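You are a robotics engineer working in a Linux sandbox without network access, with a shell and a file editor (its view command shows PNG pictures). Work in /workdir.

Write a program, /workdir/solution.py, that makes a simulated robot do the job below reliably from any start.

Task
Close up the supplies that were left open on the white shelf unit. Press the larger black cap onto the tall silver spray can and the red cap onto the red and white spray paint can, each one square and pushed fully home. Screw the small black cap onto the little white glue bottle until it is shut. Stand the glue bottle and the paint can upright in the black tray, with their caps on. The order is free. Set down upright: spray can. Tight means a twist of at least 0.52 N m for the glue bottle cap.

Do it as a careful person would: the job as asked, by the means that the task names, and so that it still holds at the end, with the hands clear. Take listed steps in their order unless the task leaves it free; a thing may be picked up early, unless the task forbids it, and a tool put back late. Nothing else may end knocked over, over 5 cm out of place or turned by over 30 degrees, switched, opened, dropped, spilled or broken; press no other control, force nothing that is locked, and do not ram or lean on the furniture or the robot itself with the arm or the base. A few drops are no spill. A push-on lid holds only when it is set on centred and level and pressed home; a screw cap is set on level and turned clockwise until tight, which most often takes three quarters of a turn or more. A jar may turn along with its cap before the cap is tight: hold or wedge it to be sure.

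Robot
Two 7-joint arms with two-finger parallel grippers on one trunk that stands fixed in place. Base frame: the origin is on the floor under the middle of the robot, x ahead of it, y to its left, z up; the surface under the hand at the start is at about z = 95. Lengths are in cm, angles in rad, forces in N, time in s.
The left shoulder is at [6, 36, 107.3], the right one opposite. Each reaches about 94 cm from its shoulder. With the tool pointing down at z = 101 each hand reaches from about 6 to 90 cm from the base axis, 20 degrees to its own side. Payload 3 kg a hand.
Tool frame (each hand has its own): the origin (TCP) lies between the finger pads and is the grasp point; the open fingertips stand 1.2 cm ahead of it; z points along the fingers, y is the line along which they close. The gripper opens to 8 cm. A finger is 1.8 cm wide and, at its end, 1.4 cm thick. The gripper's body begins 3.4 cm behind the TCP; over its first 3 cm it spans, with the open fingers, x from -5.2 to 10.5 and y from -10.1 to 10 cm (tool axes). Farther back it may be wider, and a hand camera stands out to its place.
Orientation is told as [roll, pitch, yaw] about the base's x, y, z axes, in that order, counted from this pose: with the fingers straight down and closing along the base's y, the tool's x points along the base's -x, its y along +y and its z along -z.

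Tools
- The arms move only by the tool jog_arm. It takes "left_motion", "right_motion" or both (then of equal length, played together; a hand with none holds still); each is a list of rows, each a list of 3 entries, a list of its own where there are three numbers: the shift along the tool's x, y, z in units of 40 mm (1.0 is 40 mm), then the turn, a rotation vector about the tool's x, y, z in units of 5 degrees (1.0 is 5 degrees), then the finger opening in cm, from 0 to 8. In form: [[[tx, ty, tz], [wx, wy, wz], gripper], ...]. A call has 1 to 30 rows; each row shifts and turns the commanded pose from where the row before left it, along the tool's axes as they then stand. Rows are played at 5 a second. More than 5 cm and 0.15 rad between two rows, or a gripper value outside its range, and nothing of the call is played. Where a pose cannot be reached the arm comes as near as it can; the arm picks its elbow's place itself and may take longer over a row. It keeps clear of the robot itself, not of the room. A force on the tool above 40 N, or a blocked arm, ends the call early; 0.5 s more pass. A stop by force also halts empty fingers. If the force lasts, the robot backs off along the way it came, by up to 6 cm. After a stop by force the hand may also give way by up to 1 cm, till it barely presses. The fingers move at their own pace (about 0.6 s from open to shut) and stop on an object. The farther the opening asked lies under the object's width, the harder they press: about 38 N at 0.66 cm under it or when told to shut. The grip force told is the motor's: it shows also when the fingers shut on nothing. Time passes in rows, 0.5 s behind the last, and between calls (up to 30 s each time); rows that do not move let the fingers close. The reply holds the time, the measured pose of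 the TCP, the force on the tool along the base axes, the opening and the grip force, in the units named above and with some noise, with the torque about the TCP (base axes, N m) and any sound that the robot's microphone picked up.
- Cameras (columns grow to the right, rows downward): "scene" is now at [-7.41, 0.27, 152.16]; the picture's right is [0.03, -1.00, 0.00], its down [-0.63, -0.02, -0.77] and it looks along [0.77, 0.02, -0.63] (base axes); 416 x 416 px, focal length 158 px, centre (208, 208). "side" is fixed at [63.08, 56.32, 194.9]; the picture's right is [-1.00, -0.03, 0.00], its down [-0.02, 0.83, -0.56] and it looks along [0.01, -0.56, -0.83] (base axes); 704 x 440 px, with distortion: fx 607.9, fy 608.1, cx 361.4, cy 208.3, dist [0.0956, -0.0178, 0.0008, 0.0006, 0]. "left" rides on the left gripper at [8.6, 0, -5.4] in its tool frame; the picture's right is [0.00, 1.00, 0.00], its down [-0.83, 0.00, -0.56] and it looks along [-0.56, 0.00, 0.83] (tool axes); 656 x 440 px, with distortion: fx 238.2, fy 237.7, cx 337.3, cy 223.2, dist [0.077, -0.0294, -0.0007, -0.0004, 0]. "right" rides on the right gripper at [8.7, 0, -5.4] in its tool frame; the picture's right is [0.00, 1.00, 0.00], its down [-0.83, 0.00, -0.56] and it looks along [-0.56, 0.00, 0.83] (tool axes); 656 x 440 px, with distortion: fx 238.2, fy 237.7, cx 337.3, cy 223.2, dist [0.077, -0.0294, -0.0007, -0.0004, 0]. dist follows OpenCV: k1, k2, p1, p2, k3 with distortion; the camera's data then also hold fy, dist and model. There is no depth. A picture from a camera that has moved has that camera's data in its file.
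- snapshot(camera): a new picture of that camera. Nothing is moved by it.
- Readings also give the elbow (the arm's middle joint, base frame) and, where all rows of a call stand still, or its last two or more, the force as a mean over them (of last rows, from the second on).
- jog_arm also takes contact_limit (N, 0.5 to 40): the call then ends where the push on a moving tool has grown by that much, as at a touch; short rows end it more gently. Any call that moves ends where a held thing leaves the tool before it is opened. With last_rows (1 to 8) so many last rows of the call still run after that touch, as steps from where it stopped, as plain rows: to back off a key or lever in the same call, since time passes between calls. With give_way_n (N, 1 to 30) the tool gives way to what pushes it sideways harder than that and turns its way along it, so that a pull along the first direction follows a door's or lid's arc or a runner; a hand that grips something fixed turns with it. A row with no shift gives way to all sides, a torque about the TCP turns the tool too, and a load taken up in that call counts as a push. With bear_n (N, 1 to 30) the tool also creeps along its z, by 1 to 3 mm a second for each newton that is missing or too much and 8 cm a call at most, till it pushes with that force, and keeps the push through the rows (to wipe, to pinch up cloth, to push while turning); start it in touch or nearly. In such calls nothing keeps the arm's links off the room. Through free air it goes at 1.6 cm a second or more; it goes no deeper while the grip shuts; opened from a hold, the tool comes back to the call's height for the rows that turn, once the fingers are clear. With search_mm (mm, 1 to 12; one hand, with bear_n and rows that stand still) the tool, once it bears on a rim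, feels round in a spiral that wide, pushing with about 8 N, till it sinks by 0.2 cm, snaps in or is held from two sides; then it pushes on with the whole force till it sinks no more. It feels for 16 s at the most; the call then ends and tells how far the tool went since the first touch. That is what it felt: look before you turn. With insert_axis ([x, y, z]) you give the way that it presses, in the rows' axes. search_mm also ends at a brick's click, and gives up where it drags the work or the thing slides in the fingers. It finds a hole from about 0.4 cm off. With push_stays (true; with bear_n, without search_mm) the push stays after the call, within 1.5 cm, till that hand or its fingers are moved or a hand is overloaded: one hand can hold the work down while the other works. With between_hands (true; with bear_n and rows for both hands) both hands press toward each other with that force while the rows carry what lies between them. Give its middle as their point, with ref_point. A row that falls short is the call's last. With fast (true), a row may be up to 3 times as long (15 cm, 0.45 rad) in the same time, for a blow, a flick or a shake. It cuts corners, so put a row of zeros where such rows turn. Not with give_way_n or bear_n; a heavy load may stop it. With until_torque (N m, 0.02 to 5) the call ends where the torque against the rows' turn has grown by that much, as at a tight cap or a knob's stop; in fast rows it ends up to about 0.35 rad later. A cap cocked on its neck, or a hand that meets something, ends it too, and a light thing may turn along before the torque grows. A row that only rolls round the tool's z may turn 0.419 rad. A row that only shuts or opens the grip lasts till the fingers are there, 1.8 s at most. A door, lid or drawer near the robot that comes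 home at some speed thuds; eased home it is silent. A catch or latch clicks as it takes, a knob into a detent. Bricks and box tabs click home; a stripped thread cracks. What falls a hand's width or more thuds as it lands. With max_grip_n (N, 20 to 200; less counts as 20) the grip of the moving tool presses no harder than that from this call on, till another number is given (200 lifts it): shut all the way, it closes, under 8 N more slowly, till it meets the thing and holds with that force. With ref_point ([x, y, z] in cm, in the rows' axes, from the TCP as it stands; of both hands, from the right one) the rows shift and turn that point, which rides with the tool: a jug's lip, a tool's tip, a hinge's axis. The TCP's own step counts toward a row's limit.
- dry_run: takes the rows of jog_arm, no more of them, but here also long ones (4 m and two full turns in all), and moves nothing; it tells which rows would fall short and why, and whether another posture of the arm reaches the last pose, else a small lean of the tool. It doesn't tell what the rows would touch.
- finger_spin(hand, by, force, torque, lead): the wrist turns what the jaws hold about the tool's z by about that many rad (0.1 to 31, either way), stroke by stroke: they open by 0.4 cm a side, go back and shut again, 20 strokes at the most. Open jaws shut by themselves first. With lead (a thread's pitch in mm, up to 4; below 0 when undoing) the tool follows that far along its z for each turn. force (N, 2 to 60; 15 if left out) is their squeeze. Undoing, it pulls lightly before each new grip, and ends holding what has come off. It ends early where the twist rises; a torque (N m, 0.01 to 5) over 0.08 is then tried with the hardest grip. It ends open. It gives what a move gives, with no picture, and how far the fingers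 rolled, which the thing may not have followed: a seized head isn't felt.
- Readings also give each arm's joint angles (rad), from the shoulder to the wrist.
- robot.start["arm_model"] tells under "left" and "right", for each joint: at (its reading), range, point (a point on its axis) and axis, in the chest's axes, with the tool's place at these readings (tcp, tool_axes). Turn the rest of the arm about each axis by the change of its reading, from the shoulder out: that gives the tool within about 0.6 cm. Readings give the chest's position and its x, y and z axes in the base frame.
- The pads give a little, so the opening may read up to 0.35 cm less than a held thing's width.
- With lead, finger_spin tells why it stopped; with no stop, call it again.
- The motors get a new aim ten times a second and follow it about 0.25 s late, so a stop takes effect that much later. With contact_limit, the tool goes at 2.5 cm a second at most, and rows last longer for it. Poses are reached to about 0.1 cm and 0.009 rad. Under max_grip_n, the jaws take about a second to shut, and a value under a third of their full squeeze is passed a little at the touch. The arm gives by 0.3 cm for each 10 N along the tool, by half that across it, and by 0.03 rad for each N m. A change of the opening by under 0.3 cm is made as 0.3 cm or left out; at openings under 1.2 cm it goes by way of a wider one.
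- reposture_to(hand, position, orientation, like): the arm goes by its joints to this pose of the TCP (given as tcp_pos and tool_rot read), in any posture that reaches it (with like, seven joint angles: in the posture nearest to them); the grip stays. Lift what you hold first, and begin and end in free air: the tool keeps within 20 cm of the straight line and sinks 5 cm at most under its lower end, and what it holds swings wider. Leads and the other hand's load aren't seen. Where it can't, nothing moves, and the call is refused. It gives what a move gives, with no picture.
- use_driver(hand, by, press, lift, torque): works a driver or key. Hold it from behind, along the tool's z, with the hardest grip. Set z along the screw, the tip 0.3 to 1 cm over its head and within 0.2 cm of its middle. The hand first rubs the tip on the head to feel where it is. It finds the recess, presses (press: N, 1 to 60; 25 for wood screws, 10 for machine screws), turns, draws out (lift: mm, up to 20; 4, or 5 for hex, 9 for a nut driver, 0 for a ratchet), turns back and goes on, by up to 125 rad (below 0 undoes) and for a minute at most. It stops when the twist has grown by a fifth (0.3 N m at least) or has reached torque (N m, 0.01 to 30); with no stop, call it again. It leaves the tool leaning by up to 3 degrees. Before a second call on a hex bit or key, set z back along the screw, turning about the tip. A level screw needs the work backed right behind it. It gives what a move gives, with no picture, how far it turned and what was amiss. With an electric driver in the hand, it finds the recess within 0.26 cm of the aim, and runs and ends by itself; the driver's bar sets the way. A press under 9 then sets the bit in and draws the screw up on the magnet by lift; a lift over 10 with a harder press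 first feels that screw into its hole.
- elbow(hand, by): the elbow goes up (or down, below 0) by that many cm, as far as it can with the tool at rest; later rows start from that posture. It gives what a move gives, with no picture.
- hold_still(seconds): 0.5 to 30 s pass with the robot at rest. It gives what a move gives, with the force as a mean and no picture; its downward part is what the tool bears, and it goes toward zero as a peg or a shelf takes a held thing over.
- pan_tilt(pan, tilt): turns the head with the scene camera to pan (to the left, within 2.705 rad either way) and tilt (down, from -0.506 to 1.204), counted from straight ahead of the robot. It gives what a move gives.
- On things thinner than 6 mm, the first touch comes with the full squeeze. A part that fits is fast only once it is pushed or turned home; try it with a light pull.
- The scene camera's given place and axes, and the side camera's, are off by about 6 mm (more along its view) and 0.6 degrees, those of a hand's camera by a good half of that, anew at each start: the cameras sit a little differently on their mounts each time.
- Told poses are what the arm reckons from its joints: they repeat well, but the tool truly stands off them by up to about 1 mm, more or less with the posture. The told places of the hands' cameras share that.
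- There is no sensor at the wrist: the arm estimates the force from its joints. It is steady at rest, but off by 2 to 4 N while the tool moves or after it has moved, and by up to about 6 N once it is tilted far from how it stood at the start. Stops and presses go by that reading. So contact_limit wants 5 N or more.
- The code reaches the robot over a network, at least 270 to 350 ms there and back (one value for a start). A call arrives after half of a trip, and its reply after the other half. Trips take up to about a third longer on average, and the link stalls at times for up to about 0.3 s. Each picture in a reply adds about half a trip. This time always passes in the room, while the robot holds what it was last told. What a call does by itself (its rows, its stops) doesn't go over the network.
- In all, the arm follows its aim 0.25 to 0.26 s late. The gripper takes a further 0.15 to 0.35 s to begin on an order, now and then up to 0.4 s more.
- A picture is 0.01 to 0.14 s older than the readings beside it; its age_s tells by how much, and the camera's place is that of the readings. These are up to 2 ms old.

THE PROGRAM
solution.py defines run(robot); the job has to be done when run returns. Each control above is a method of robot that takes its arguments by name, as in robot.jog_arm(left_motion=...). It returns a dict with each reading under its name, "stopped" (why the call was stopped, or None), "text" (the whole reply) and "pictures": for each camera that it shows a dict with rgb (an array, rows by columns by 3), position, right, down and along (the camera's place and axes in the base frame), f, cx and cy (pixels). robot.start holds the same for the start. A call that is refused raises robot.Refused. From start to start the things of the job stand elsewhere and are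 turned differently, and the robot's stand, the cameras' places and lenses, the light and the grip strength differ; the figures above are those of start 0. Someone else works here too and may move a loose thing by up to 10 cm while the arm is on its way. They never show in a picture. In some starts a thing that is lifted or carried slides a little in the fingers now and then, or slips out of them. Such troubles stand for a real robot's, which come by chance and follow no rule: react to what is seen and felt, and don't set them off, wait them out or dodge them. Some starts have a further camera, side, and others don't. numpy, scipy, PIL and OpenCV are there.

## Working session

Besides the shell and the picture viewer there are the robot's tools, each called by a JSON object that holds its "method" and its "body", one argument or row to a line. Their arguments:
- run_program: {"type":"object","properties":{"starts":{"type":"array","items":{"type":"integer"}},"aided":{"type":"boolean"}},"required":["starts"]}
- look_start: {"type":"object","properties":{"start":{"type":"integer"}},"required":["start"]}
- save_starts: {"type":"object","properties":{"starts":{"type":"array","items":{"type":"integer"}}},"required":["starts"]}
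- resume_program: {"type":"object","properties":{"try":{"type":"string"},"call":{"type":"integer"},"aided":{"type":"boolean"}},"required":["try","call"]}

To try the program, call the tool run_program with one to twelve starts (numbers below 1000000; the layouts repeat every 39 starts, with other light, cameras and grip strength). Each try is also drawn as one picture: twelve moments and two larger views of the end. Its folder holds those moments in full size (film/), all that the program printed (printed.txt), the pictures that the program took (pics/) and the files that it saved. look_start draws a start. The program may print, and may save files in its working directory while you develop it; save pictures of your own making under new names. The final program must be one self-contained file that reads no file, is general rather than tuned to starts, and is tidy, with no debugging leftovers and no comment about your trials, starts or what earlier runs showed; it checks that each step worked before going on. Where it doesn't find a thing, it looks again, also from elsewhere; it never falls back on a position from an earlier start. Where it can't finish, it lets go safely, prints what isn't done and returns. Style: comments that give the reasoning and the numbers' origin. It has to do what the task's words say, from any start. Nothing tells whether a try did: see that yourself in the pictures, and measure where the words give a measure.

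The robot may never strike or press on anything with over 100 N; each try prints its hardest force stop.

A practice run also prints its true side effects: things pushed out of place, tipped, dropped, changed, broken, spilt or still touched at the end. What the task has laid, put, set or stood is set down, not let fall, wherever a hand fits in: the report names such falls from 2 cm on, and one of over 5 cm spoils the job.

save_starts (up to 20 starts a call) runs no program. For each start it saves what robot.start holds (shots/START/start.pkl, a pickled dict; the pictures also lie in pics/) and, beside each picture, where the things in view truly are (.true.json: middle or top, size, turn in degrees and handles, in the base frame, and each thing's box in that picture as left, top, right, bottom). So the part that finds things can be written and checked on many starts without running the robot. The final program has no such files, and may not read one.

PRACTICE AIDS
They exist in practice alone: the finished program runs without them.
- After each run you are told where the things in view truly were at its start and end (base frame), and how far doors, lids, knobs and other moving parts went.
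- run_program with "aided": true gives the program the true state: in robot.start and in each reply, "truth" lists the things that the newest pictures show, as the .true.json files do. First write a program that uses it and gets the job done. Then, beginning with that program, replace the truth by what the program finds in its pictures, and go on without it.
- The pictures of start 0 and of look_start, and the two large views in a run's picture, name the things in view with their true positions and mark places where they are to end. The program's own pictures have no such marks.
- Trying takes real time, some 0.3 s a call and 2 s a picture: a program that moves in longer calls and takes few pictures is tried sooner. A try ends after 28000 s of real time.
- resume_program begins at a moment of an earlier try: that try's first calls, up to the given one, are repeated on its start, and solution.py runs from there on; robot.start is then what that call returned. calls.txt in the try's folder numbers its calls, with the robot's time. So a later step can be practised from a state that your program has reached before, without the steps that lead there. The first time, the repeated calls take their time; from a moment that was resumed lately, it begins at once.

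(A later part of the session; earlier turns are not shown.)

```bash
cd /workdir && cat src/d_vision.py
```

```text
# ---------------------------------------------------------------------------------------------
# Vision
# ---------------------------------------------------------------------------------------------

CAMERAS = ("left", "right", "scene")
# The task's figures for how far each camera may be shifted and turned on its mount.
MOUNT_DOUBT = np.array([[0.35] * 3 + [0.006] * 3] * 2 + [[0.8] * 3 + [0.01] * 3])
MOVED = 11.5                # how far someone else may have moved a thing: the task's 10 cm and a margin


def ramp(value, zero, one):
    return np.clip((value - zero) / (one - zero), 0, 1)


def sample(image, pixels, border=0.0):
    """The image's values at an array of sub-pixel places."""
    grid = np.ascontiguousarray(pixels, np.float32).reshape(-1, pixels.shape[-2], 2)
    values = cv2.remap(image, grid, None, cv2.INTER_LINEAR, borderValue=(border,) * 4)
    return values.reshape(pixels.shape[:-1] + image.shape[2:])


class View:
    """A picture with its camera. `balls` cover the robot, whose pixels are left out."""

    def __init__(self, camera, picture, balls):
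        self.camera, self.rgb = camera, np.asarray(picture["rgb"])
        self.told = (np.array(picture["position"], float),
                     np.array([picture["right"], picture["down"], picture["along"]], float).T)
        self.eye, self.axes = self.told
        self.focal = np.array([picture["f"], picture.get("fy", picture["f"])], np.float32)
        self.centre = np.array([picture["cx"], picture["cy"]], np.float32)
        self.lens = np.array(picture.get("dist", np.zeros(5)), np.float32)
        # In logarithms an edge is equally strong in any exposure; the 15 keeps the grain of black down.
        self.tones = np.log(cv2.GaussianBlur(self.rgb.astype(np.float32), (0, 0), 0.7) + 15)
        # A blurred edge keeps its place only in linear light, so exact fits undo the camera's gamma.
        self.light = cv2.GaussianBlur((self.rgb.astype(np.float32) / 255) ** 2.2, (0, 0), 0.7)
        self.free = self.uncovered(balls)
        self.maps = None
        self.carried = []           # what the hands held when the picture was taken

    def remount(self, mounts):
        """Correct the told place of the camera by its shift and turn on its mount."""
        (eye, axes), mount = self.told, mounts[CAMERAS.index(self.camera)]
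        self.eye, self.axes = eye + axes @ mount[:3], axes @ turned(mount[3:])

    def rays(self, pixels):
        """Lines of sight in the camera's own axes."""
        matrix = np.array([[self.focal[0], 0, self.centre[0]], [0, self.focal[1], self.centre[1]], [0, 0, 1]])
        flat = cv2.undistortPoints(np.array(pixels, float).reshape(-1, 1, 2), matrix, self.lens)[:, 0]
        return np.c_[flat, np.ones(len(flat))]

    def uncovered(self, balls):
        rows, columns = self.rgb.shape[:2]
        grid = np.stack(np.meshgrid(np.arange(1.5, columns, 4), np.arange(1.5, rows, 4)), -1)
        to_ball = (balls[:, :3] - self.eye) @ self.axes
        distance = np.linalg.norm(to_ball, axis=1)
        keep = (distance > 1.25 * balls[:, 3]) & (to_ball[:, 2] > 0)       # not the camera's own housing
        edge = np.sqrt(1 - (balls[keep, 3] / distance[keep]) ** 2)
        covered = (unit(self.rays(grid)) @ unit(to_ball[keep]).T > edge).any(1).reshape(grid.shape[:2])
        free = cv2.resize((~covered).astype(np.float32), (columns, rows))
        free[:3] = free[-3:] = free[:, :3] = free[:, -3:] = 0
        return free

    def project(self, points):
        local = (points - self.eye).astype(np.float32) @ self.axes.astype(np.float32)
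        depth = np.maximum(local[..., 2], 0.01)
        x, y = local[..., 0] / depth, local[..., 1] / depth
        r2 = np.minimum(x * x + y * y, 3.0)       # past the corners the lens formula would fold back
        k1, k2, p1, p2 = self.lens[:4]
        scale = 1 + r2 * (k1 + k2 * r2) + 2 * np.clip(p1 * y + p2 * x, -0.1, 0.1)
        return np.stack([x * scale + p2 * r2, y * scale + p1 * r2], -1) * self.focal + self.centre

    def hidden(self, points, thing, others):
        """Which points of a thing lie behind one of the others, or behind a hand's load."""
        things = [*others, *(load for load in self.carried if load.name != thing.name)]
        return sum((t.shape.hides(t.foot, t.axes, points, self.eye) for t in things), np.zeros(len(points), bool))

    def pixel_size(self, place):
        return np.linalg.norm(place - self.eye) / self.focal[0]

    def features(self, top):
        """Maps of edge direction and of the four colours, the latter judged against the white top."""
        if self.maps is None:
            dx, dy = (cv2.Sobel(self.tones, -1, a, 1 - a) / 8 for a in (1, 0))
            # Doubling the angle lets light-dark and dark-light edges count alike and clutter cancel.
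            power = (dx * dx + dy * dy).sum(2)
            doubled = np.stack([(dx * dx - dy * dy).sum(2), 2 * (dx * dy).sum(2)], -1)
            edges = cv2.GaussianBlur(doubled / (power + 0.05 ** 2)[..., None], (0, 0), 1.5)
            pixels = self.project(top.spots(3, 2))
            on_top = sample(self.tones, pixels)[sample(self.free, pixels) > 0.9]
            white = np.percentile(on_top if len(on_top) > 30 else self.tones.reshape(-1, 3), 60, axis=0)
            relative = self.tones - white.astype(np.float32)
            light, red = relative.mean(2), ramp(relative[..., 0] - relative[..., 1], 0.25, 0.55)
            self.maps = dict(edges=edges, red=red, black=ramp(light, -0.3, -0.75) * (1 - red),
                             white=ramp(light, -0.8, -0.35) * (1 - red),
                             silver=ramp(light, -1.4, -0.9) * (1 - red))
        return self.maps


class Top:
    """The top of the shelf unit. Its x runs along it away from the robot; the wall is at -y."""

    def __init__(self, views):
        """Lay the pictures onto the top's plane and find the light rectangle of its size."""
        middle, reach = np.array([90.0, 0.0, TOP]), 130
        grid = np.moveaxis(np.mgrid[-reach:reach, -reach:reach, :1][..., 0], 0, -1).astype(np.float32)
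        # Edge directions are cubed to make them selective while they keep their sign.
        moments = 0
        for view in views:
            pixels = view.project(grid + middle)
            light = np.where(sample(view.free, pixels) > 0.9, sample(view.tones.min(2), pixels), np.nan)
            dx, dy = np.nan_to_num(np.gradient(light))
            dx, dy = np.array([dx, dy]) / np.sqrt(dx * dx + dy * dy + 0.003)
            moments = moments + np.stack([dx ** 3, 3 * dx * dx * dy, 3 * dx * dy * dy, dy ** 3], -1)
        length, depth = TOP_SIZE
        self.score = -np.inf
        for angle in np.radians(np.arange(-60, 120)):
            axes = about_z(angle)
            laid = sample(moments, (grid[..., :2] @ axes[:2, :2].T + reach)[..., ::-1])
            ends, sides = ((laid @ [c ** 3, c * c * s, c * s * s, s ** 3]).cumsum(1 - k)
                           for k, (c, s) in enumerate(axes[:2, :2].T))
            ends, sides = ends[:, depth:] - ends[:, :-depth], sides[length:] - sides[:-length]
            score = ends[:-length] - ends[length:] + sides[:, :-depth] - sides[:, depth:]
            if score.max() > self.score:
                i, j = np.unravel_index(score.argmax(), score.shape)
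                self.score, self.axes = score.max(), axes
                self.middle = middle + axes @ [i + length / 2 - reach, j + depth / 2 - reach, 0]

    def local(self, points):
        return (points - self.middle) @ self.axes

    def inset(self, points):
        """How far inside the top's edge the points lie."""
        local = abs(self.local(points))
        return np.minimum(TOP_SIZE[0] / 2 - local[..., 0], TOP_SIZE[1] / 2 - local[..., 1])

    def grid(self, pitch, inset):
        x, y = (np.arange(inset - size / 2, size / 2 - inset, pitch) for size in TOP_SIZE)
        return np.stack(np.meshgrid(x, y, [0.0], indexing="ij"), -1)[:, :, 0] @ self.axes.T + self.middle

    def spots(self, pitch, inset):
        return self.grid(pitch, inset).reshape(-1, 3)


def colour_match(shape, foot, axes, view, top, hidden=None):
    """How well the picture has the shape's colours where they belong, from 0 to 1."""
    points, colours, weight = shape.patches(foot, axes, view.eye)
    pixels = view.project(points)
    weight = weight * sample(view.free, pixels)
    if hidden:
        weight = weight * ~hidden(points)
    total = count = 0
    for colour in set(colours):
        part = np.array(colours) == colour
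        size = weight[..., part].sum(-1) + 1e-6
        # Each colour has a like say, however small its area, as long as it shows at all.
        say = np.minimum(size / (weight.sum(-1) + 1e-3) * 12, 1)
        total = total + say * (sample(view.features(top)[colour], pixels[..., part, :])
                               * weight[..., part]).sum(-1) / size
        count = count + say
    return (total + 0.005) / (count + 0.01)


def rough_match(shape, feet, axes, views, top):
    """A score, tolerant to about 0.5 cm, for the shape standing at each of many places."""
    total = weights = 0
    for view in views:
        points, tangents, shown = shape.outline(feet, axes, view.eye, 1.8)
        pixels = view.project(points)
        tx, ty = np.moveaxis(unit(view.project(points + 0.1 * tangents) - pixels), -1, 0)
        edges = sample(view.features(top)["edges"], pixels)
        counted = shown * sample(view.free, pixels)
        along = ((edges[..., 0] * (ty * ty - tx * tx) - edges[..., 1] * 2 * tx * ty) * counted).sum(-1)
        weight = counted.sum(-1) / (shown.sum(-1) + 1e-6)
        total = total + weight * along / (counted.sum(-1) + 1e-6) * colour_match(shape, feet, axes, view, top)
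        weights = weights + weight
    return total / (weights + 0.5)


def candidates(shape, axes, views, top, pitch, near):
    """The likeliest spots of a shape on the top, with their scores; all within MOVED of `near`, if given."""
    grid = top.grid(pitch, 1.0)
    spots, score = grid.reshape(-1, 3), np.zeros(grid.shape[:2])
    # Nothing of the job can be farther from a shoulder than an arm's reach and the thing's own size.
    centres, radius = (list(SHOULDER.values()), 92 + shape.radius) if near is None else ([near], MOVED)
    tried = np.flatnonzero(cdist(spots, centres).min(1) < radius)
    for part in np.array_split(tried, 1 + len(tried) // 1500):
        score.flat[part] = rough_match(shape, spots[part] + standoff(shape, axes), axes, views, top)
    peaks = np.flatnonzero((score == maximum_filter(score, 5)) & (score > 0))
    return [(score.flat[i], spots[i]) for i in peaks[np.argsort(-score.flat[peaks])[:12]]]


def freedom(shifts, turns=(), pivot=(0, 0, 0)):
    """What a fit may change, one row for each shift (cm) and each turn (rad) about a point that
    lies at `pivot` from the foot. A row's length is the doubt about it."""
    return np.array([[*shift, 0, 0, 0] for shift in shifts] + [[*np.cross(pivot, turn), *turn] for turn in turns])


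def on_the_top(thing):
    """The freedom of a resting thing: it may slide, and turn if that shows."""
    turns = [0.5 * UP] if thing.shape is TRAY or thing.lies else []
    return freedom(3 * np.eye(3)[:2], turns, thing.middle - thing.foot)


def edge_search(thing, view, others, reach):
    """Look `reach` pixels to both sides of each visible outline point. Gives the offsets looked at,
    the edge strength there, and by how many pixels each shift and turn would move the point."""
    pitch = max(0.3, 4 * view.pixel_size(thing.foot + thing.axes[:, 2] * thing.shape.height))
    points, tangents, shown = thing.shape.outline(thing.foot, thing.axes, view.eye, pitch)
    points, tangents = points[shown], tangents[shown]
    shown = ~thing.shape.hides(thing.foot, thing.axes, points, view.eye)
    whole = shown.sum()
    shown &= (sample(view.free, view.project(points)) > 0.99) & ~view.hidden(points, thing, others)
    if shown.sum() < 6:
        return None
    points, tangents = points[shown], tangents[shown]
    pixels = view.project(points)
    along = unit(view.project(points + 0.05 * tangents) - pixels)
    across = along[:, ::-1] * [1, -1]
    offsets = np.arange(-reach - 1, reach + 1.1, 0.5)
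    line = pixels[:, None] + offsets[:, None] * across[:, None]
    light = sum(sample(view.light, line + k * along[:, None]) for k in (-1.5, 0, 1.5)) / 3
    strength = np.linalg.norm(np.diff(light[:, 1:] + light[:, :-1], axis=1) / (light.mean(1)[:, None] + 0.015), axis=-1)
    shift = np.stack([((view.project(points + 0.1 * e) - pixels) * across).sum(1) / 0.1 for e in np.eye(3)], 1)
    return offsets[1:-1], strength, np.c_[shift, np.cross(points - thing.foot, shift)], shown.sum() / whole


def nearest_edges(offsets, strength, width):
    """Offset and trust of the edge that best answers each point, nearer ones preferred."""
    left, mid, right = strength[:, :-2], strength[:, 1:-1], strength[:, 2:]
    # An edge of 8 % a pixel stands well out of the grain and of soft shadows.
    trust = ((mid >= left) & (mid > right)) * mid ** 2 / (mid ** 2 + 0.08 ** 2)
    pick = (np.arange(len(mid)), (trust * mid ** 0.5 * np.exp(-0.5 * (offsets[1:-1] / width) ** 2)).argmax(1))
    bend = np.maximum(2 * mid[pick] - left[pick] - right[pick], 1e-6)
    return offsets[1:-1][pick[1]] + np.clip(0.25 * (right[pick] - left[pick]) / bend, -0.25, 0.25), trust[pick]


def robust_step(rows, miss, trust, width, known, off):
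    """Least squares for rows @ change = miss, deaf to misses far over `width`. The unknowns
    stand `off` from what was known before, with the inverse covariance `known`."""
    change = np.zeros(len(off))
    for _ in range(4):
        weight = trust / (1 + ((miss - rows @ change) / width) ** 2) ** 2
        change = np.linalg.solve(rows.T @ (rows * weight[:, None]) + known, rows.T @ (weight * miss) - known @ off)
    return change


def fit(thing, views, others, top, doubt=None, reach=0.8):
    """A copy of a thing with its outline moved onto the edges in the pictures, first by trying the
    first two shifts of its freedom within `reach`, then by least squares."""
    thing, doubt = thing.at(thing.foot), on_the_top(thing) if doubt is None else doubt
    steps = np.linspace(-reach, reach, 17)
    shifts = np.stack(np.meshgrid(steps, steps), -1).reshape(-1, 2) @ unit(doubt[:2, :3])
    votes = -0.01 * np.linalg.norm(shifts, axis=1)
    for view in views:
        pixels = int(min(1.5 * reach / view.pixel_size(thing.foot + thing.axes[:, 2] * thing.shape.height), 30))
        found = edge_search(thing, view, others, pixels + 2)
        if found:
            offsets, strength, moves, _ = found
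            strength = strength / (strength.max(1, keepdims=True) + 0.1)
            index = np.clip(np.round((moves[:, :3] @ shifts.T - offsets[0]) * 2), 0, len(offsets) - 1)
            votes += np.take_along_axis(strength, index.astype(int), 1).sum(0)
    thing.foot += shifts[votes.argmax()]

    done = np.zeros(len(doubt))
    for width in (2.5, 1.8, 1.3, 1.0):
        found = [(view, edge_search(thing, view, others, 5)) for view in views]
        found = [(view, *nearest_edges(*f[:2], width), *f[2:]) for view, f in found if f]
        if not found:
            return thing
        miss, trust, moves = (np.concatenate([f[k] for f in found]) for k in (1, 2, 3))
        change = robust_step(moves @ doubt.T, miss, trust, width, np.eye(len(doubt)), done)
        done += change
        thing.foot += (change @ doubt)[:3]
        thing.axes = turned((change @ doubt)[3:]) @ thing.axes
    shares = np.array([f[4] for f in found])
    matches = [np.mean(trust * np.exp(-0.5 * (miss / 1.0) ** 2))
               * colour_match(thing.shape, thing.foot, thing.axes, view, top,
                              functools.partial(view.hidden, thing=thing, others=others))
               for view, miss, trust, _, _ in found]
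    thing.shown, thing.match = shares.sum(), shares @ matches / (shares.sum() + 0.1)
    return thing


def calibrate(sightings, mounts, widths=(2.5, 2.0, 1.6, 1.3, 1.0, 1.0)):
    """Fit the cameras' mounts and the places of standing things together. The arms' poses are exact
    and the things' sizes known, so views that disagree about a thing betray the mounts.
    A sighting is a view, a thing in it, and what may hide that thing."""
    things = list(dict.fromkeys(thing for _, thing, _ in sightings))
    size = mounts.size + 2 * len(things)
    known = np.diag([1.0] * mounts.size + [0.1] * 2 * len(things))
    for width in widths:
        rows, misses, trusts = [], [], []
        for view, thing, others in sightings:
            view.remount(mounts)
            found = edge_search(thing, view, others, 5)
            if found:
                c, k, shift = 6 * CAMERAS.index(view.camera), mounts.size + 2 * things.index(thing), found[2][:, :3]
                turn = found[2][:, 3:] + np.cross(thing.foot - view.eye, shift)
                row = np.zeros((len(shift), size))
                row[:, c:c + 6] = -np.c_[shift @ view.axes, turn @ view.axes] * MOUNT_DOUBT[c // 6]
                row[:, k:k + 2] = shift[:, :2]
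                miss, trust = nearest_edges(*found[:2], width)
                rows.append(row), misses.append(miss), trusts.append(trust)
        if rows:
            off = np.r_[(mounts / MOUNT_DOUBT).ravel(), np.zeros(2 * len(things))]
            change = robust_step(*map(np.concatenate, (rows, misses, trusts)), 1.5 * width, known, off)
            mounts = mounts + change[:mounts.size].reshape(mounts.shape) * MOUNT_DOUBT
            for thing, shift in zip(things, change[mounts.size:].reshape(-1, 2)):
                thing.foot = thing.foot + [*shift, 0]
    for view, _, _ in sightings:
        view.remount(mounts)
    return mounts


def search(thing, views, others, top, tipped=False, near=None):
    """The best fit of a thing on the top where the others leave room. It is taken to be upright
    unless it may have `tipped`, and to be anywhere unless it has to be `near` a spot."""
    headings = about_z(np.radians(np.arange(0, 360, 10)))
    attitudes = [(axes, 1.6) for axes in headings[:18]] if thing.shape is TRAY else [(np.eye(3), 0.8)]
    if tipped:
        attitudes += [(axes @ about_y(np.pi / 2), 1.2) for axes in headings]
    guesses = [(score, thing.on(spot, axes)) for axes, pitch in attitudes
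               for score, spot in candidates(thing.shape, axes, views, top, pitch, near)]
    guesses = [guess for guess in sorted(guesses, key=lambda guess: -guess[0])
               if not any(overlap(guess[1], other) for other in others)]
    upright = [guess for guess in guesses if not guess[1].lies]
    best, best_score = thing.at(thing.foot), 0
    for rough, guess in upright[:5] + [guess for guess in guesses if guess[1].lies][:8]:
        if any(other.shape is TRAY and within(guess, other) for other in others):
            guess.foot += TRAY.floor * UP
        for _ in range(3 if thing.shape is TRAY or guess.lies else 1):      # a turn is only guessed to 5 degrees
            guess = fit(guess, views, others, top)
        if rough * guess.merit > best_score:
            best, best_score = guess, rough * guess.merit
    return best
```

```bash
cd /workdir && cat src/e_plan.py src/g_body.py
```

```text
# ---------------------------------------------------------------------------------------------
# Planning
# ---------------------------------------------------------------------------------------------

HEADINGS = np.radians(np.arange(0, 360, 15))
LEAST_GAP = 0.5             # places are known to about 0.2 cm, and poses are reached to 0.1 cm
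PAD = 0.45                  # tool z of the point on the pads that is put on a thing's axis
BACK = 7.5                  # this far back along the fingers, their target is in mid-picture

# The mast between the arms, and the head with the berth that the robot's own planner gives it.
MAST_BALLS = np.array([(-9.0, 0.0, z, 3.0) for z in range(100, 140, 4)] + [(-8.0, 0.0, 152.0, 15.0)])

Station = namedtuple("Station", "cost spot trails helper", defaults=[None])


def load_balls(thing):
    """Rings of small balls that cover a round thing."""
    shape = thing.shape
    rings = [((shape.radius - 0.75) * np.cos(a), (shape.radius - 0.75) * np.sin(a), h, 0.9)
             for h in np.linspace(0.9, shape.height - 0.9, int(shape.height / 3) + 2)
             for a in np.arange(10) * np.pi / 5]
    return placed(np.array(rings), thing.foot, thing.axes)


def tool_balls(opening, load=None):
    return gripper_balls(opening) if load is None else np.r_[gripper_balls(opening), load_balls(load)]


def body_balls(hand, q, tool):
    arm = links(hand, q)
    return np.concatenate([placed(tool, arm["tcp"], arm["axes"]), arm_balls(hand, arm)], -2)


def strain(q):
    """What speaks against a posture: a joint near its stop, an elbow near its straight angle of
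    0.47, where the arm can no longer correct outward, and twisted links."""
    cost = 3 * ramp(slack(q), 0.6, 0.2) ** 2 + 3 * ramp(q[..., 3], 1.25, 0.75) ** 2
    return np.where((slack(q) > 0.17) & (q[..., 3] > 0.72), cost + 0.4 * q[..., 2] ** 2 + 0.1 * q[..., 4] ** 2, np.inf)


class Room:
    """What one arm has to keep clear of: the furniture, the standing things and the balls of the
    other arm. `veil` raises the top, for times when it is not known what stands on it, and
    `shunned` are postures that could not be got to."""

    def __init__(self, top, hand, things, other, veil, shunned):
        self.top, self.hand, self.things, self.veil, self.shunned = top, hand, things, veil, shunned
        self.other = np.r_[other, MAST_BALLS]

    def gap(self, balls):
        """Least distance of each set of balls from the things and the other arm."""
        centres, radii = balls[..., :3], balls[..., 3]
        gap = np.full(radii.shape, 20.0)
        for thing in self.things:
            gap = np.minimum(gap, thing.shape.distance((centres - thing.foot) @ thing.axes))
        flat = centres.reshape(-1, 3)
        outside = np.maximum(flat.min(0) - self.other[:, :3], self.other[:, :3] - flat.max(0)).max(1)
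        near = self.other[outside < self.other[:, 3] + 14]
        if len(near):
            gap = np.minimum(gap, (cdist(flat, near[:, :3]) - near[:, 3]).min(1).reshape(gap.shape) - 1)
        return (gap - radii).min(-1)

    def headroom(self, balls):
        """Least distance of each set of balls from the top, its surroundings and the wall. In the
        pictures the benches beside the top carry things up to 10 cm higher than it, the wall is
        34 cm behind it, and tall things of other people stand on its far quarter."""
        centres, radii = balls[..., :3], balls[..., 3]
        local, outside = self.top.local(centres), -self.top.inset(centres)
        beside = np.interp(outside, [4, 8, 21, 25], [0, 6, 6, 10]) * (centres[..., 0] > 25)
        level = np.maximum(beside, self.veil * (outside < 6))
        far = np.maximum(26 - local[..., 0], local[..., 2] - 35)
        return (np.minimum(np.minimum(local[..., 2] - level, far), local[..., 1] + 62) - radii).min(-1)

    def arm_gap(self, q, tool):
        """The same for the links behind the gripper, and for the tool against them. Their balls
        are rough, so a centimetre is taken off."""
        body = body_balls(self.hand, q, tool)
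        front, limbs = body[..., :len(tool):2, None, :], body[..., len(tool):, :]
        rear = limbs[..., None, len(FOREARM_BALLS):, :]
        own = np.linalg.norm(front[..., :3] - rear[..., :3], axis=-1) - front[..., 3] - rear[..., 3]
        return np.min([self.gap(limbs), self.headroom(limbs), own.min((-1, -2))], 0) - 1

    def stations(self, spot, legs, extra=0.0, headings=HEADINGS):
        """The ways to work at a spot. Each leg is a list of stops (TCP, axes, tool balls), given
        from the spot and for heading 0, that leads away from the work pose, which is the first
        leg's first stop. A station holds its cost and the postures along each leg."""
        spin = about_z(np.asarray(headings))
        for tcp, axes, _ in (leg[-1] for leg in legs):
            # The wrist lies on a circle about the tool's z; its nearest point has to be in reach.
            span = np.einsum("ni,nij->nj", SHOULDER[self.hand] - spot - spin @ tcp, spin @ axes)
            spin = spin[np.hypot(np.hypot(span[:, 0], span[:, 1]) + WRIST[0], span[:, 2] + WRIST[2]) < ARM_LENGTH]
        if not len(spin):
            return []
        legs = [[(spot + spin @ tcp, spin @ axes, tool) for tcp, axes, tool in leg] for leg in legs]
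        fronts = [placed(tool, tcp, axes) for leg in legs for tcp, axes, tool in leg]
        gap = np.min([np.where(self.headroom(front) > -0.15, self.gap(front), -1) for front in fronts], 0)
        which, starts = [], []
        for k in np.flatnonzero(gap > LEAST_GAP):
            found = postures(self.hand, legs[0][0][0][k], legs[0][0][1][k])
            cost = strain(found)
            best = np.argsort(cost)[:min(18, np.isfinite(cost).sum()):3]
            which += [k] * len(best)
            starts += list(found[best])
        if not which:
            return []
        gap, cost, trails = gap[which], 0, []
        for leg in legs:
            trails.append([])
            q = np.array(starts)
            for tcp, axes, tool in leg:
                q, reached = follow(self.hand, q, tcp[which], axes[which], 3)
                cost = np.maximum(cost, np.where(reached, strain(q), np.inf))
                gap = np.minimum(gap, self.arm_gap(q, tool))
                trails[-1].append(q)
            extra = extra + sum(6 * ramp(np.linalg.norm(q - bad, axis=1), 1.0, 0.3) for bad in self.shunned)
        cost = np.where(gap > LEAST_GAP, extra + cost + 4 * ramp(gap, 3.0, LEAST_GAP) ** 2, np.inf)
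        return [Station(cost[k], spot, [[q[k] for q in trail] for trail in trails])
                for k in np.argsort(cost) if np.isfinite(cost[k])]

    def waypoints(self, start, goal):
        """Postures to go by: above, behind and around both ends and the way between them. The jaws
        stay level and the lean changes evenly, so a load that is upright at both ends stays so."""
        share = np.array([0, 0.25, 0.5, 0.75, 1])[:, None]
        q = start + share * (goal - start)
        arm = links(self.hand, q)
        across = arm["axes"][..., 1]
        rise = arm["axes"][[0, -1], 2]
        leans = np.interp(share[:, 0], [0, 1], np.arctan2(-rise[:, 0], -rise[:, 2]))
        axes = tool_axes(np.arctan2(-across[:, 0], across[:, 1]), leans)
        home = unit((SHOULDER[self.hand] - arm["tcp"]) * [1, 1, 0])
        aside = np.cross(UP, home)
        shifts = [up * UP + back * home + side * aside for up, back, side in (
            (0, 0, 0), (6, 0, 0), (14, 0, 0), (24, 0, 0), (34, 4, 0), (4, 8, 0), (12, 12, 0), (24, 14, 0),
            (8, 22, 0), (30, 24, 0), (8, 4, 10), (8, 4, -10), (20, 8, 14), (20, 8, -14))]
        q, shifts = np.array([q] * len(shifts)), np.array(shifts)
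        for part in (0.25, 0.5, 0.75, 1):
            q, reached = follow(self.hand, q, arm["tcp"] + part * shifts, axes, 3)
        return q[reached & (slack(q) > 0.1)]

    def route(self, start, goal, opening, load=None):
        """Postures that lead from start to goal by straight moves of the joints, or None.
        A* over the waypoints, which tests an edge only once it is the most promising one."""
        def gaps(q):
            arm = links(self.hand, q)
            front = placed(tool, arm["tcp"], arm["axes"])
            gap = np.min([self.gap(front), self.headroom(front) + 1, self.arm_gap(q, tool)], 0)
            if load is None:
                return gap
            # A load stays over the top, and within 15 degrees of upright unless it is being turned.
            upright = (arm["axes"] @ load.axes[:, 2])[:, 2] > min(0.966, tilted - 0.01)
            return np.where(upright, np.minimum(gap, self.top.inset(arm["tcp"]) + 3), -np.inf)

        tool = tool_balls(opening, load)
        tilted = 1 if load is None else (links(self.hand, [start, goal])["axes"] @ load.axes[:, 2])[:, 2].min()
        # An arm that is under the veil already may stay as low as it is, but no lower.
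        self.veil = np.clip(body_balls(self.hand, start, tool)[:len(tool), 2].min() - TOP - 5, 0, self.veil)
        least = min(LEAST_GAP, gaps(start[None])[0] - 0.2)
        nodes = self.waypoints(start, goal)
        nodes = np.r_[[start, goal], nodes[gaps(nodes) > max(least, 0.8)]]
        length = cdist(nodes, nodes) + 0.2
        queue, paths = [(0.0, 0.0, 0, 0, True)], {}
        while queue:
            _, cost, node, parent, tested = heapq.heappop(queue)
            if node in paths:
                continue
            if not tested:
                # 0.025 rad move the tool by about 2 cm at full reach.
                q = np.linspace(nodes[parent], nodes[node], int(length[parent, node] / 0.025))[1:]
                if gaps(q[3::8]).min() > least and (gap := gaps(q)).min() > least:
                    cost += 0.15 * (np.maximum(3 - gap, 0) ** 2).sum()
                    heapq.heappush(queue, (cost + 2 * length[node, 1], cost, node, parent, True))
                continue
            paths[node] = paths.get(parent, []) + [nodes[node]]
            if node == 1:
                return paths[node]
            for onward in range(len(nodes)):
                further = cost + length[node, onward]
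                heapq.heappush(queue, (further + 2 * length[onward, 1], further, onward, node, False))


def grip(thing, lean):
    """The thing in the axes of a tool that has that lean when the thing is upright. It is held by
    the end that is toward the palm, as deep as that allows, and from the side by its middle."""
    shape, axes, cos = thing.shape, tool_axes(0.0, lean), np.cos(lean)
    height = shape.height / 2
    if abs(cos) > 0.01:
        radius = shape.r[shape.h > shape.height - 2].max()
        # The small cap is only 1.6 cm high. The palm lies 3.4 cm behind the TCP and keeps 0.35 cm off.
        depth = min(0.6 if radius < 2 else 1.7, (3.05 + PAD - radius * abs(np.sin(lean))) / abs(cos))
        height += np.sign(cos) * (height - depth)
    return thing.at(PAD * UP - height * UP @ axes, axes.T)


def grip_width(load):
    """The width of a load between the pads."""
    return 2 * np.interp((PAD * UP - load.foot) @ load.axes[:, 2], load.shape.h, load.shape.r)


def wide(load):
    """The opening that passes a load with 0.8 cm to spare on each side."""
    return min(grip_width(load) + 1.6, 8.0)


def legs_at(load, rise, tilt=0.0):
    """The two ways to where a load rests with that tilt: empty along the fingers, and loaded from
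    `rise` above."""
    axes = about_y(tilt) @ load.axes.T
    tcp = standoff(load.shape, about_y(tilt)) - axes @ load.foot
    empty, full = tool_balls(wide(load)), tool_balls(grip_width(load), load)
    return [[(tcp - back * axes[:, 2], axes, empty) for back in np.linspace(0, BACK, 4)],
            [(tcp + height * UP, axes, full) for height in np.linspace(2.0, rise, int(rise / 3) + 1)]]


# ---------------------------------------------------------------------------------------------
# The robot's controls
# ---------------------------------------------------------------------------------------------

GIVE = 0.06                 # cm by which the command runs ahead of the tool for each newton of push


def pieces(hand, start, end):
    """Cut a straight move of the joints into pieces that reposture_to takes as they are: the tool
    has to keep within 20 cm of the straight line, and may not sink by 5 cm."""
    tcp = links(hand, np.linspace(start, end, 9))["tcp"]
    stray = np.linalg.norm(tcp - np.linspace(tcp[0], tcp[-1], 9), axis=1).max()
    if stray < 12 and min(tcp[0, 2], tcp[-1, 2]) - tcp[:, 2].min() < 2.5 and abs(end - start).max() < 2:
        return [end]
    middle = (start + end) / 2
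    return pieces(hand, start, middle) + pieces(hand, middle, end)


class Surprise(Exception):
    """Something is not as it was expected to be, so the job has to look again and plan anew."""


class Refusal(Surprise):
    """The robot did not take a call, and nothing has moved."""


class Body:
    """The robot's controls, with its latest readings and the corrections of its cameras."""

    def __init__(self, robot):
        self.robot, self.readings = robot, dict(robot.start)
        self.opening = {hand: min(self.width(hand), 8.0) for hand in HANDS}     # as last asked
        self.mounts = np.zeros(MOUNT_DOUBT.shape)
        self.snaps = 0              # how many the microphone has heard

    def call(self, control, **arguments):
        try:
            reply = getattr(self.robot, control)(**arguments)
        except self.robot.Refused as refusal:
            raise Refusal(f"{control} was refused: {refusal}") from refusal
        self.readings.update(reply)
        self.snaps += "snap" in str(reply.get("heard"))
        if reply.get("stopped"):
            raise Surprise(reply["stopped"])
        return reply

    def reading(self, hand, name):
        return np.array(self.readings[f"{hand}_{name}"], float)

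    def pose(self, hand):
        return (self.reading(hand, "tcp_pos"),
                Rotation.from_euler("xyz", self.reading(hand, "tool_rot")).as_matrix() @ FINGERS_DOWN)

    def posture(self, hand):
        return self.reading(hand, "joint angles")

    def width(self, hand):
        return float(self.reading(hand, "grip_width"))

    def view(self, camera, reply=None):
        """A new picture, or the one in a reply, with the arms masked out."""
        reply = reply or self.call("snapshot", camera=camera)
        balls = [body_balls(hand, self.posture(hand), gripper_balls(self.width(hand))) for hand in HANDS]
        view = View(camera, reply["pictures"][camera], np.concatenate(balls))
        view.remount(self.mounts)
        return view

    def jog(self, hand, shift=(0, 0, 0), turn=(0, 0, 0), pace=1.2, rest=0, **options):
        """Shift the tool along base axes, `pace` cm a row, while turning it about its own; then rest
        for some rows. The rows add to the pose last commanded, so a push that is there stays."""
        shift, turn = np.array(shift, float) @ self.pose(hand)[1], np.array(turn, float)
        count = int(np.ceil(max(np.linalg.norm(shift) / pace, np.linalg.norm(turn) / 0.1)))
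        rows = [(shift @ turned(turn * k / count) / count, turn / count) for k in range(count)]
        rows = [[(s / 4).tolist(), (np.degrees(t) / 5).tolist(), self.opening[hand]]
                for s, t in rows + [(np.zeros(3), np.zeros(3))] * rest]
        for first in range(0, len(rows), 30):
            self.call("jog_arm", **{f"{hand}_motion": rows[first:first + 30]}, **options)

    def glide(self, hand, tcp, axes, tolerance=0.4, **options):
        """Go straight to a pose through free air, and take out what is left over."""
        for _ in range(3):
            here, now = self.pose(hand)
            self.jog(hand, tcp - here, turn_of(now.T @ axes), **options)
            if np.linalg.norm(tcp - self.pose(hand)[0]) < tolerance:
                break
        if np.linalg.norm(tcp - self.pose(hand)[0]) > 0.5:
            raise Surprise(f"the {hand} hand did not get through")

    def swing(self, hand, q, halvings=2):
        """Go to a posture by the joints. The robot's planner now and then refuses a long move, or
        takes it with the elbow elsewhere, where it takes both halves of it as they are."""
        arm = links(hand, q)
        with warnings.catch_warnings():
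            warnings.simplefilter("ignore")     # a level tool has many sets of angles, and any will do
            angles = Rotation.from_matrix(arm["axes"] @ FINGERS_DOWN).as_euler("xyz")
        with contextlib.suppress(Refusal):
            self.call("reposture_to", hand=hand, position=arm["tcp"].tolist(), orientation=angles.tolist(),
                      like=q.tolist())
        if abs(self.posture(hand) - q).max() < 0.2:
            return True
        return halvings > 0 and all(self.swing(hand, part, halvings - 1) for part in ((self.posture(hand) + q) / 2, q))

    def fingers(self, hand, opening, squeeze=200):
        """Set the opening, or with 0 shut the fingers with that squeeze. Gives the width reached."""
        self.opening[hand] = float(opening)
        self.jog(hand, rest=3, max_grip_n=squeeze)
        return self.width(hand)
```

```bash
cd /workdir && cat src/f_world.py
```

```text
# ---------------------------------------------------------------------------------------------
# What is known, and how each thing is best carried
# ---------------------------------------------------------------------------------------------

# In the order of the search: what is hard to mistake comes first and then rules out its place.
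SHAPES = {"red cap": PAINT_CAP, "black cap": HAIR_CAP, "paint can": PAINT_CAN, "tray": TRAY,
          "silver can": HAIR_CAN, "glue bottle": BOTTLE, "glue cap": BOTTLE_CAP}
# What each cap belongs on, and the height of the cap's rim when it is home, from close pictures.
SEATS = {"black cap": ("silver can", 25.8), "red cap": ("paint can", 14.7), "glue cap": ("glue bottle", 9.5)}
STOWED = ("glue bottle", "paint can")
STROKE = 2.0                # one turning stroke of the wrist; its range allows this with room to spare
WAY = 0.6                   # the cost of one radian of travel
LEANS = np.radians([0, -15, 15, -30, 30, -40, -50, -60, -70])
PARKED = {hand: (np.array([30.0, 48 * side, 138]), tool_axes(0.35 * side, 0.0))
          for hand, side in zip(HANDS, (1, -1))}

# A tipped thing is righted by the change of the hand's lean, so it is gripped far off its axis.
LEANS_LYING = np.radians([35, 40, 50, -40, -50, -55, -60, -70])
LEANS_UPSIDE_DOWN = np.pi + np.radians([30, 40, -40, -50, -60])

Goal = namedtuple("Goal", "cost spot tilt heading", defaults=[0.0, None])      # the heading of a lying axis
Carry = namedtuple("Carry", "cost hand load pick place")


def other(hand):
    return HANDS[1 - HANDS.index(hand)]


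def easiest(hand, tcp, axes):
    """The least strained posture for a pose in free air, or None."""
    found = postures(hand, tcp, axes, 0.02)
    if len(found) and np.isfinite(strain(found).min()):
        return found[strain(found).argmin()]


def by_nearness(stations, q, leg):
    """Stations in the order of their cost, the way from q to the end of their leg included."""
    return sorted(stations, key=lambda s: s.cost + WAY * np.linalg.norm(s.trails[leg][-1] - q))


def body_grip(bottle):
    """The bottle in the axes of a hand that holds the middle of its straight wall. That hand is
    nearly level with its camera underneath, out of the way of the hand that turns the cap."""
    axes = tool_axes(0.0, np.radians(80))
    return bottle.at(PAD * UP - 3.5 * UP @ axes, axes.T)


def in_the_tray(spot):
    return spot[2] > TOP + TRAY.floor / 2


def rise_from(spot):
    """How far a thing is lifted before it travels: clear of the top, or out of the tray."""
    return TRAY.height + 1.5 if in_the_tray(spot) else 3.5


def stroke_leg(tcp, axes, tool):
    return [(tcp, axes @ about_z(angle), tool) for angle in np.linspace(0, STROKE, 7)]


class World:
    """The top, the things that stand on it, and what each hand holds, in that tool's axes."""

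    def __init__(self, top):
        self.top, self.things = top, {}
        self.load = dict.fromkeys(HANDS)
        self.started = self.tight = False       # the glue cap
        self.shunned = {hand: [] for hand in HANDS}
        self.parking = {hand: easiest(hand, *PARKED[hand]) for hand in HANDS}

    def room(self, hand, skip=(), balls=None, veil=0.0):
        """The room for one hand, the other being parked unless its balls are given."""
        if balls is None:
            balls = body_balls(other(hand), self.parking[other(hand)], tool_balls(8.0))
        things = [thing for thing in self.things.values() if thing.name not in skip]
        return Room(self.top, hand, things, balls, veil, self.shunned[hand])

    def stowed(self, name):
        thing, tray = self.things.get(name), self.things.get("tray")
        return bool(thing and tray and within(thing, tray) and not thing.tilt)

    def crowding(self, feet, thing, among):
        """How far the thing would stand from its nearest neighbour at each of the places."""
        gaps = [t.shape.distance((feet + 0.5 * UP - t.foot) @ t.axes) for t in among if t.name != thing.name]
        return np.min(gaps + [np.full(len(feet), 30.0)], 0) - thing.shape.radius

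    def tray_goals(self, thing, hand):
        """Places on the tray's floor; good ones are near the arm and away from walls and neighbours."""
        tray, paint = self.things["tray"], self.things.get("paint can")
        half = TRAY.inner - thing.shape.radius - 1.0
        local = np.array([(x, y, TRAY.floor) for x in np.linspace(-half[0], half[0], 5)
                          for y in np.linspace(-half[1], half[1], 9)])
        feet = tray.foot + local @ tray.axes.T
        neighbours = [t for t in self.things.values() if t is not tray]
        if thing.name == "glue bottle" and not self.stowed("paint can"):
            # The can is harder to bring in, so the place nearest to an arm is kept for it.
            distance = cdist(feet, list(SHOULDER.values())).min(1)
            neighbours.append(paint.at(feet[distance.argmin()] * 0.85 + tray.foot * 0.15))
        gap = self.crowding(feet, thing, neighbours)
        cost = (ramp((half - abs(local[:, :2])).min(1), 2.0, 0) + ramp(gap, 4.0, 1.0)
                + 0.12 * np.maximum(np.linalg.norm(feet - SHOULDER[hand], axis=1) - 70, 0))
        return [Goal(cost[k], feet[k]) for k in np.argsort(cost) if gap[k] > 1.0][:14]

    def free_goals(self, thing, near):
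        """Roomy places on the top, well within an arm's reach and not far from `near`."""
        feet = self.top.spots(3.0, 6.0)
        gap = self.crowding(feet, thing, self.things.values())
        tall = self.crowding(feet, thing, [t for t in self.things.values() if t.shape.height > 12])
        reach = cdist(feet, list(SHOULDER.values())).min(1)
        cost = (2 * ramp(gap, 8, 2) + 3 * ramp(tall, 16, 6) + 0.02 * np.linalg.norm(feet - near, axis=1)
                + 0.2 * np.maximum(abs(reach - 56) - 10, 0))
        goals = []
        for k in np.argsort(cost):
            if gap[k] > 2 and all(np.linalg.norm(feet[k] - goal.spot) > 5 for goal in goals):
                goals.append(Goal(cost[k], feet[k]))
        return goals[:8]

    def resting(self, hand, load, goal):
        """Stations at which a held thing rests as the goal says."""
        room, found = self.room(hand, [load.name]), []
        # A lying thing can be reached from either end.
        for side in (1, -1)[:1 + (0 < goal.tilt < np.pi)]:
            legs = legs_at(load, rise_from(goal.spot), side * goal.tilt)
            if legs[0][0][1][2, 2] < 0.01:
                headings = HEADINGS if goal.heading is None else [goal.heading + (side < 0) * np.pi]
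                found += room.stations(goal.spot, legs, goal.cost, headings)
        return sorted(found, key=lambda station: station.cost)

    def standing(self, hand, load, goals):
        """Stations for setting a load down on one of the goals, as far as these can compete."""
        found = []
        for goal in goals:
            if all(goal.cost + 0.5 < station.cost for station in found):
                found += self.resting(hand, load, goal)
        return found

    def stowing(self, hand, load):
        return self.standing(hand, load, self.tray_goals(load, hand))

    def capping(self, hand, load):
        """Stations for bringing a held cap onto its can or bottle."""
        name, seat = SEATS[load.name]
        can = self.things[name]
        legs = legs_at(load, can.shape.height - seat + 1.0)
        (tcp, axes, _), (hover, _, full) = legs[0][0], legs[1][-1]
        # With the can's top at this place in the tool's axes, the camera sees all of it past the cap.
        lookout = (can.shape.height - seat - 1) * UP - axes @ [4.0, 0, 8.9]
        legs[1].append((lookout + max(hover[2] - lookout[2], 0) * UP, axes, full))
        if name == "glue bottle":
            stroke = stroke_leg(tcp, axes, full)
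            legs.append(stroke + [(tcp + 4 * UP, *stroke[-1][1:])])
        return self.room(hand, [load.name, name]).stations(can.foot + seat * UP, legs)

    def meeting(self, hand, load):
        """Stations where one hand can turn the cap of the bottle that it holds while the other has
        the body. Each has that hand's station in place of a second leg."""
        helper, (tcp, axes, _) = other(hand), legs_at(load, 2.0)[0][0]
        tool, holding = tool_balls(wide(load), load), legs_at(body_grip(load), 2.0)[:1]
        # The helper's camera hangs 6.2 cm lower than the bottle's foot.
        feet = np.concatenate([self.top.spots(7.0, 5.0) + height * UP for height in (9.5, 16, 24)])
        near, far = (np.linalg.norm(feet - SHOULDER[h], axis=1) for h in (hand, helper))
        cost = (0.15 * np.maximum(abs(near - 54) - 8, 0) + 0.15 * np.maximum(abs(far - 66) - 10, 0)
                + 0.15 * (feet[:, 2] - TOP) + 2 * ramp(self.crowding(feet, load, self.things.values()), 16, 4))
        found, best = [], np.inf
        for k in np.argsort(cost)[:60]:
            room = self.room(hand, [load.name])
            for turn in room.stations(feet[k], [stroke_leg(tcp, axes, tool)], cost[k])[:9:4] if cost[k] + 0.5 < best else []:
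                swept = body_balls(hand, np.array(turn.trails[0]), GRIPPER_BALLS).reshape(-1, 4)
                holds = self.room(helper, [load.name], swept).stations(feet[k], holding, turn.cost)
                beside = self.room(helper, [load.name], body_balls(hand, turn.trails[0][0], tool))
                for hold in by_nearness(holds, self.parking[helper], 0)[:1]:
                    if hold.cost < best + 1 and beside.route(self.parking[helper], hold.trails[0][-1], wide(load)):
                        found.append(turn._replace(cost=hold.cost, trails=[turn.trails[0][:1]], helper=hold))
                        best = min(best, hold.cost)
        return found

    def carry(self, name, delivery, leans=LEANS):
        """The best hand, grip and station for taking a thing so that the delivery can be made, or
        None. A round thing may be turned to any heading on the way, but the grip's lean stays."""
        thing, options, limit = self.things[name], [], np.inf
        heading = np.arctan2(thing.axes[1, 2], thing.axes[0, 2]) if thing.lies else None
        for lean, hand in itertools.product(leans, HANDS):
            off, load = np.arcsin(abs(np.sin(lean))), grip(thing, lean)
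            place = Goal(1.5 * off ** 2 + 0.5 * off, thing.spot, thing.tilt, heading)
            picks = place.cost < limit and self.resting(hand, load, place)
            places = picks and picks[0].cost < limit and delivery(hand, load)
            if places:
                cost = (np.add.outer([s.cost for s in picks], [s.cost for s in places])
                        + WAY * cdist([s.trails[1][-1] for s in picks], [s.trails[1][-1] for s in places]))
                i, j = np.unravel_index(cost.argmin(), cost.shape)
                options.append(Carry(cost[i, j], hand, load, picks[i], places[j]))
                limit = min(limit, cost[i, j] + 1)
        for option in sorted(options, key=lambda option: option.cost):
            _, hand, load, pick, place = option
            if (self.room(hand, [name]).route(pick.trails[1][-1], place.trails[1][-1], grip_width(load), load)
                    and self.room(hand).route(self.parking[hand], pick.trails[0][-1], wide(load))):
                return option

    def moving(self, name, goals):
        """A carry that takes a thing to one of the goals, or None."""
        thing, leans = self.things[name], LEANS
        if thing.lies and goals[0].heading is None:
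            # The full can is too heavy to be held out by one end.
            leans = [-np.pi / 2] if name == "paint can" else LEANS_LYING
        elif thing.tilt:
            leans = [-np.pi / 2, np.pi / 2] if thing.lies else LEANS_UPSIDE_DOWN
        return self.carry(name, lambda hand, load: self.standing(hand, load, goals), leans)

    def imagine(self, thing, question):
        """The answer to a question if the thing were where this copy of it is."""
        real, self.things[thing.name] = self.things[thing.name], thing
        answer = question()
        self.things[thing.name] = real
        return answer

    def righting(self, name):
        """A carry toward standing a tipped thing up, and its goals. One carry makes a quarter turn.
        A thing that is upside down or lies badly is first laid where the next carry can be made."""
        thing = self.things[name]
        places = self.free_goals(thing, thing.spot)
        # The hand cannot lean enough to stand the low glue cap up; from 12 degrees it settles by itself.
        upright = [goal._replace(tilt=np.radians(12) * (name == "glue cap")) for goal in places]
        carry = thing.lies and self.moving(name, upright)
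        if carry:
            return carry, upright
        for place, heading in itertools.product(places[:4], np.radians(np.arange(22.5, 360, 45))):
            goals = [place._replace(tilt=np.pi / 2, heading=heading)]
            carry = self.moving(name, goals)
            if carry and self.imagine(thing.on(place.spot, about_z(heading) @ about_y(np.pi / 2)),
                                      lambda: self.moving(name, upright)):
                return carry, goals
        return None, None

    def next_step(self):
        """The first of the open steps that can be done now, as a carry, or None. Caps come first as
        that clears the top, and the low bottle enters the tray before the tall can bars the way."""
        steps = [(cap, self.capping, LEANS[:1] if cap == "glue cap" else LEANS)
                 for cap in ("red cap", "black cap", "glue cap") if cap in self.things]
        if self.started and not self.tight:
            back = [Goal(0, self.things["glue bottle"].spot)]
            steps.append(("glue bottle", lambda hand, load: self.standing(hand, load, back), LEANS[:1]))
        for name, ready in zip(STOWED, (self.tight, "red cap" not in self.things)):
            if ready and not self.stowed(name):
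                steps.append((name, self.stowing, LEANS))
        return next(filter(None, (self.carry(*step) for step in steps)), None)

    def detour(self):
        """A carry that moves a thing aside or nearer so that a step can be done, and its goals.
        The silver can and the tray have no business being moved."""
        for name in ("glue bottle", "paint can", "glue cap", "black cap", "red cap"):
            if name in self.things and not self.stowed(name):
                thing = self.things[name]
                for goal in self.free_goals(thing, thing.spot)[:3]:
                    carry = self.imagine(thing.at(goal.spot), self.next_step) and self.moving(name, [goal])
                    if carry:
                        return carry, [goal]
        return None, None

    def plan(self):
        """The next carry, or None, and its goals if it is not a step of the job itself."""
        for name, thing in self.things.items():
            if thing.tilt:
                return self.righting(name)
        step = self.next_step()
        return (step, None) if step else self.detour()
```

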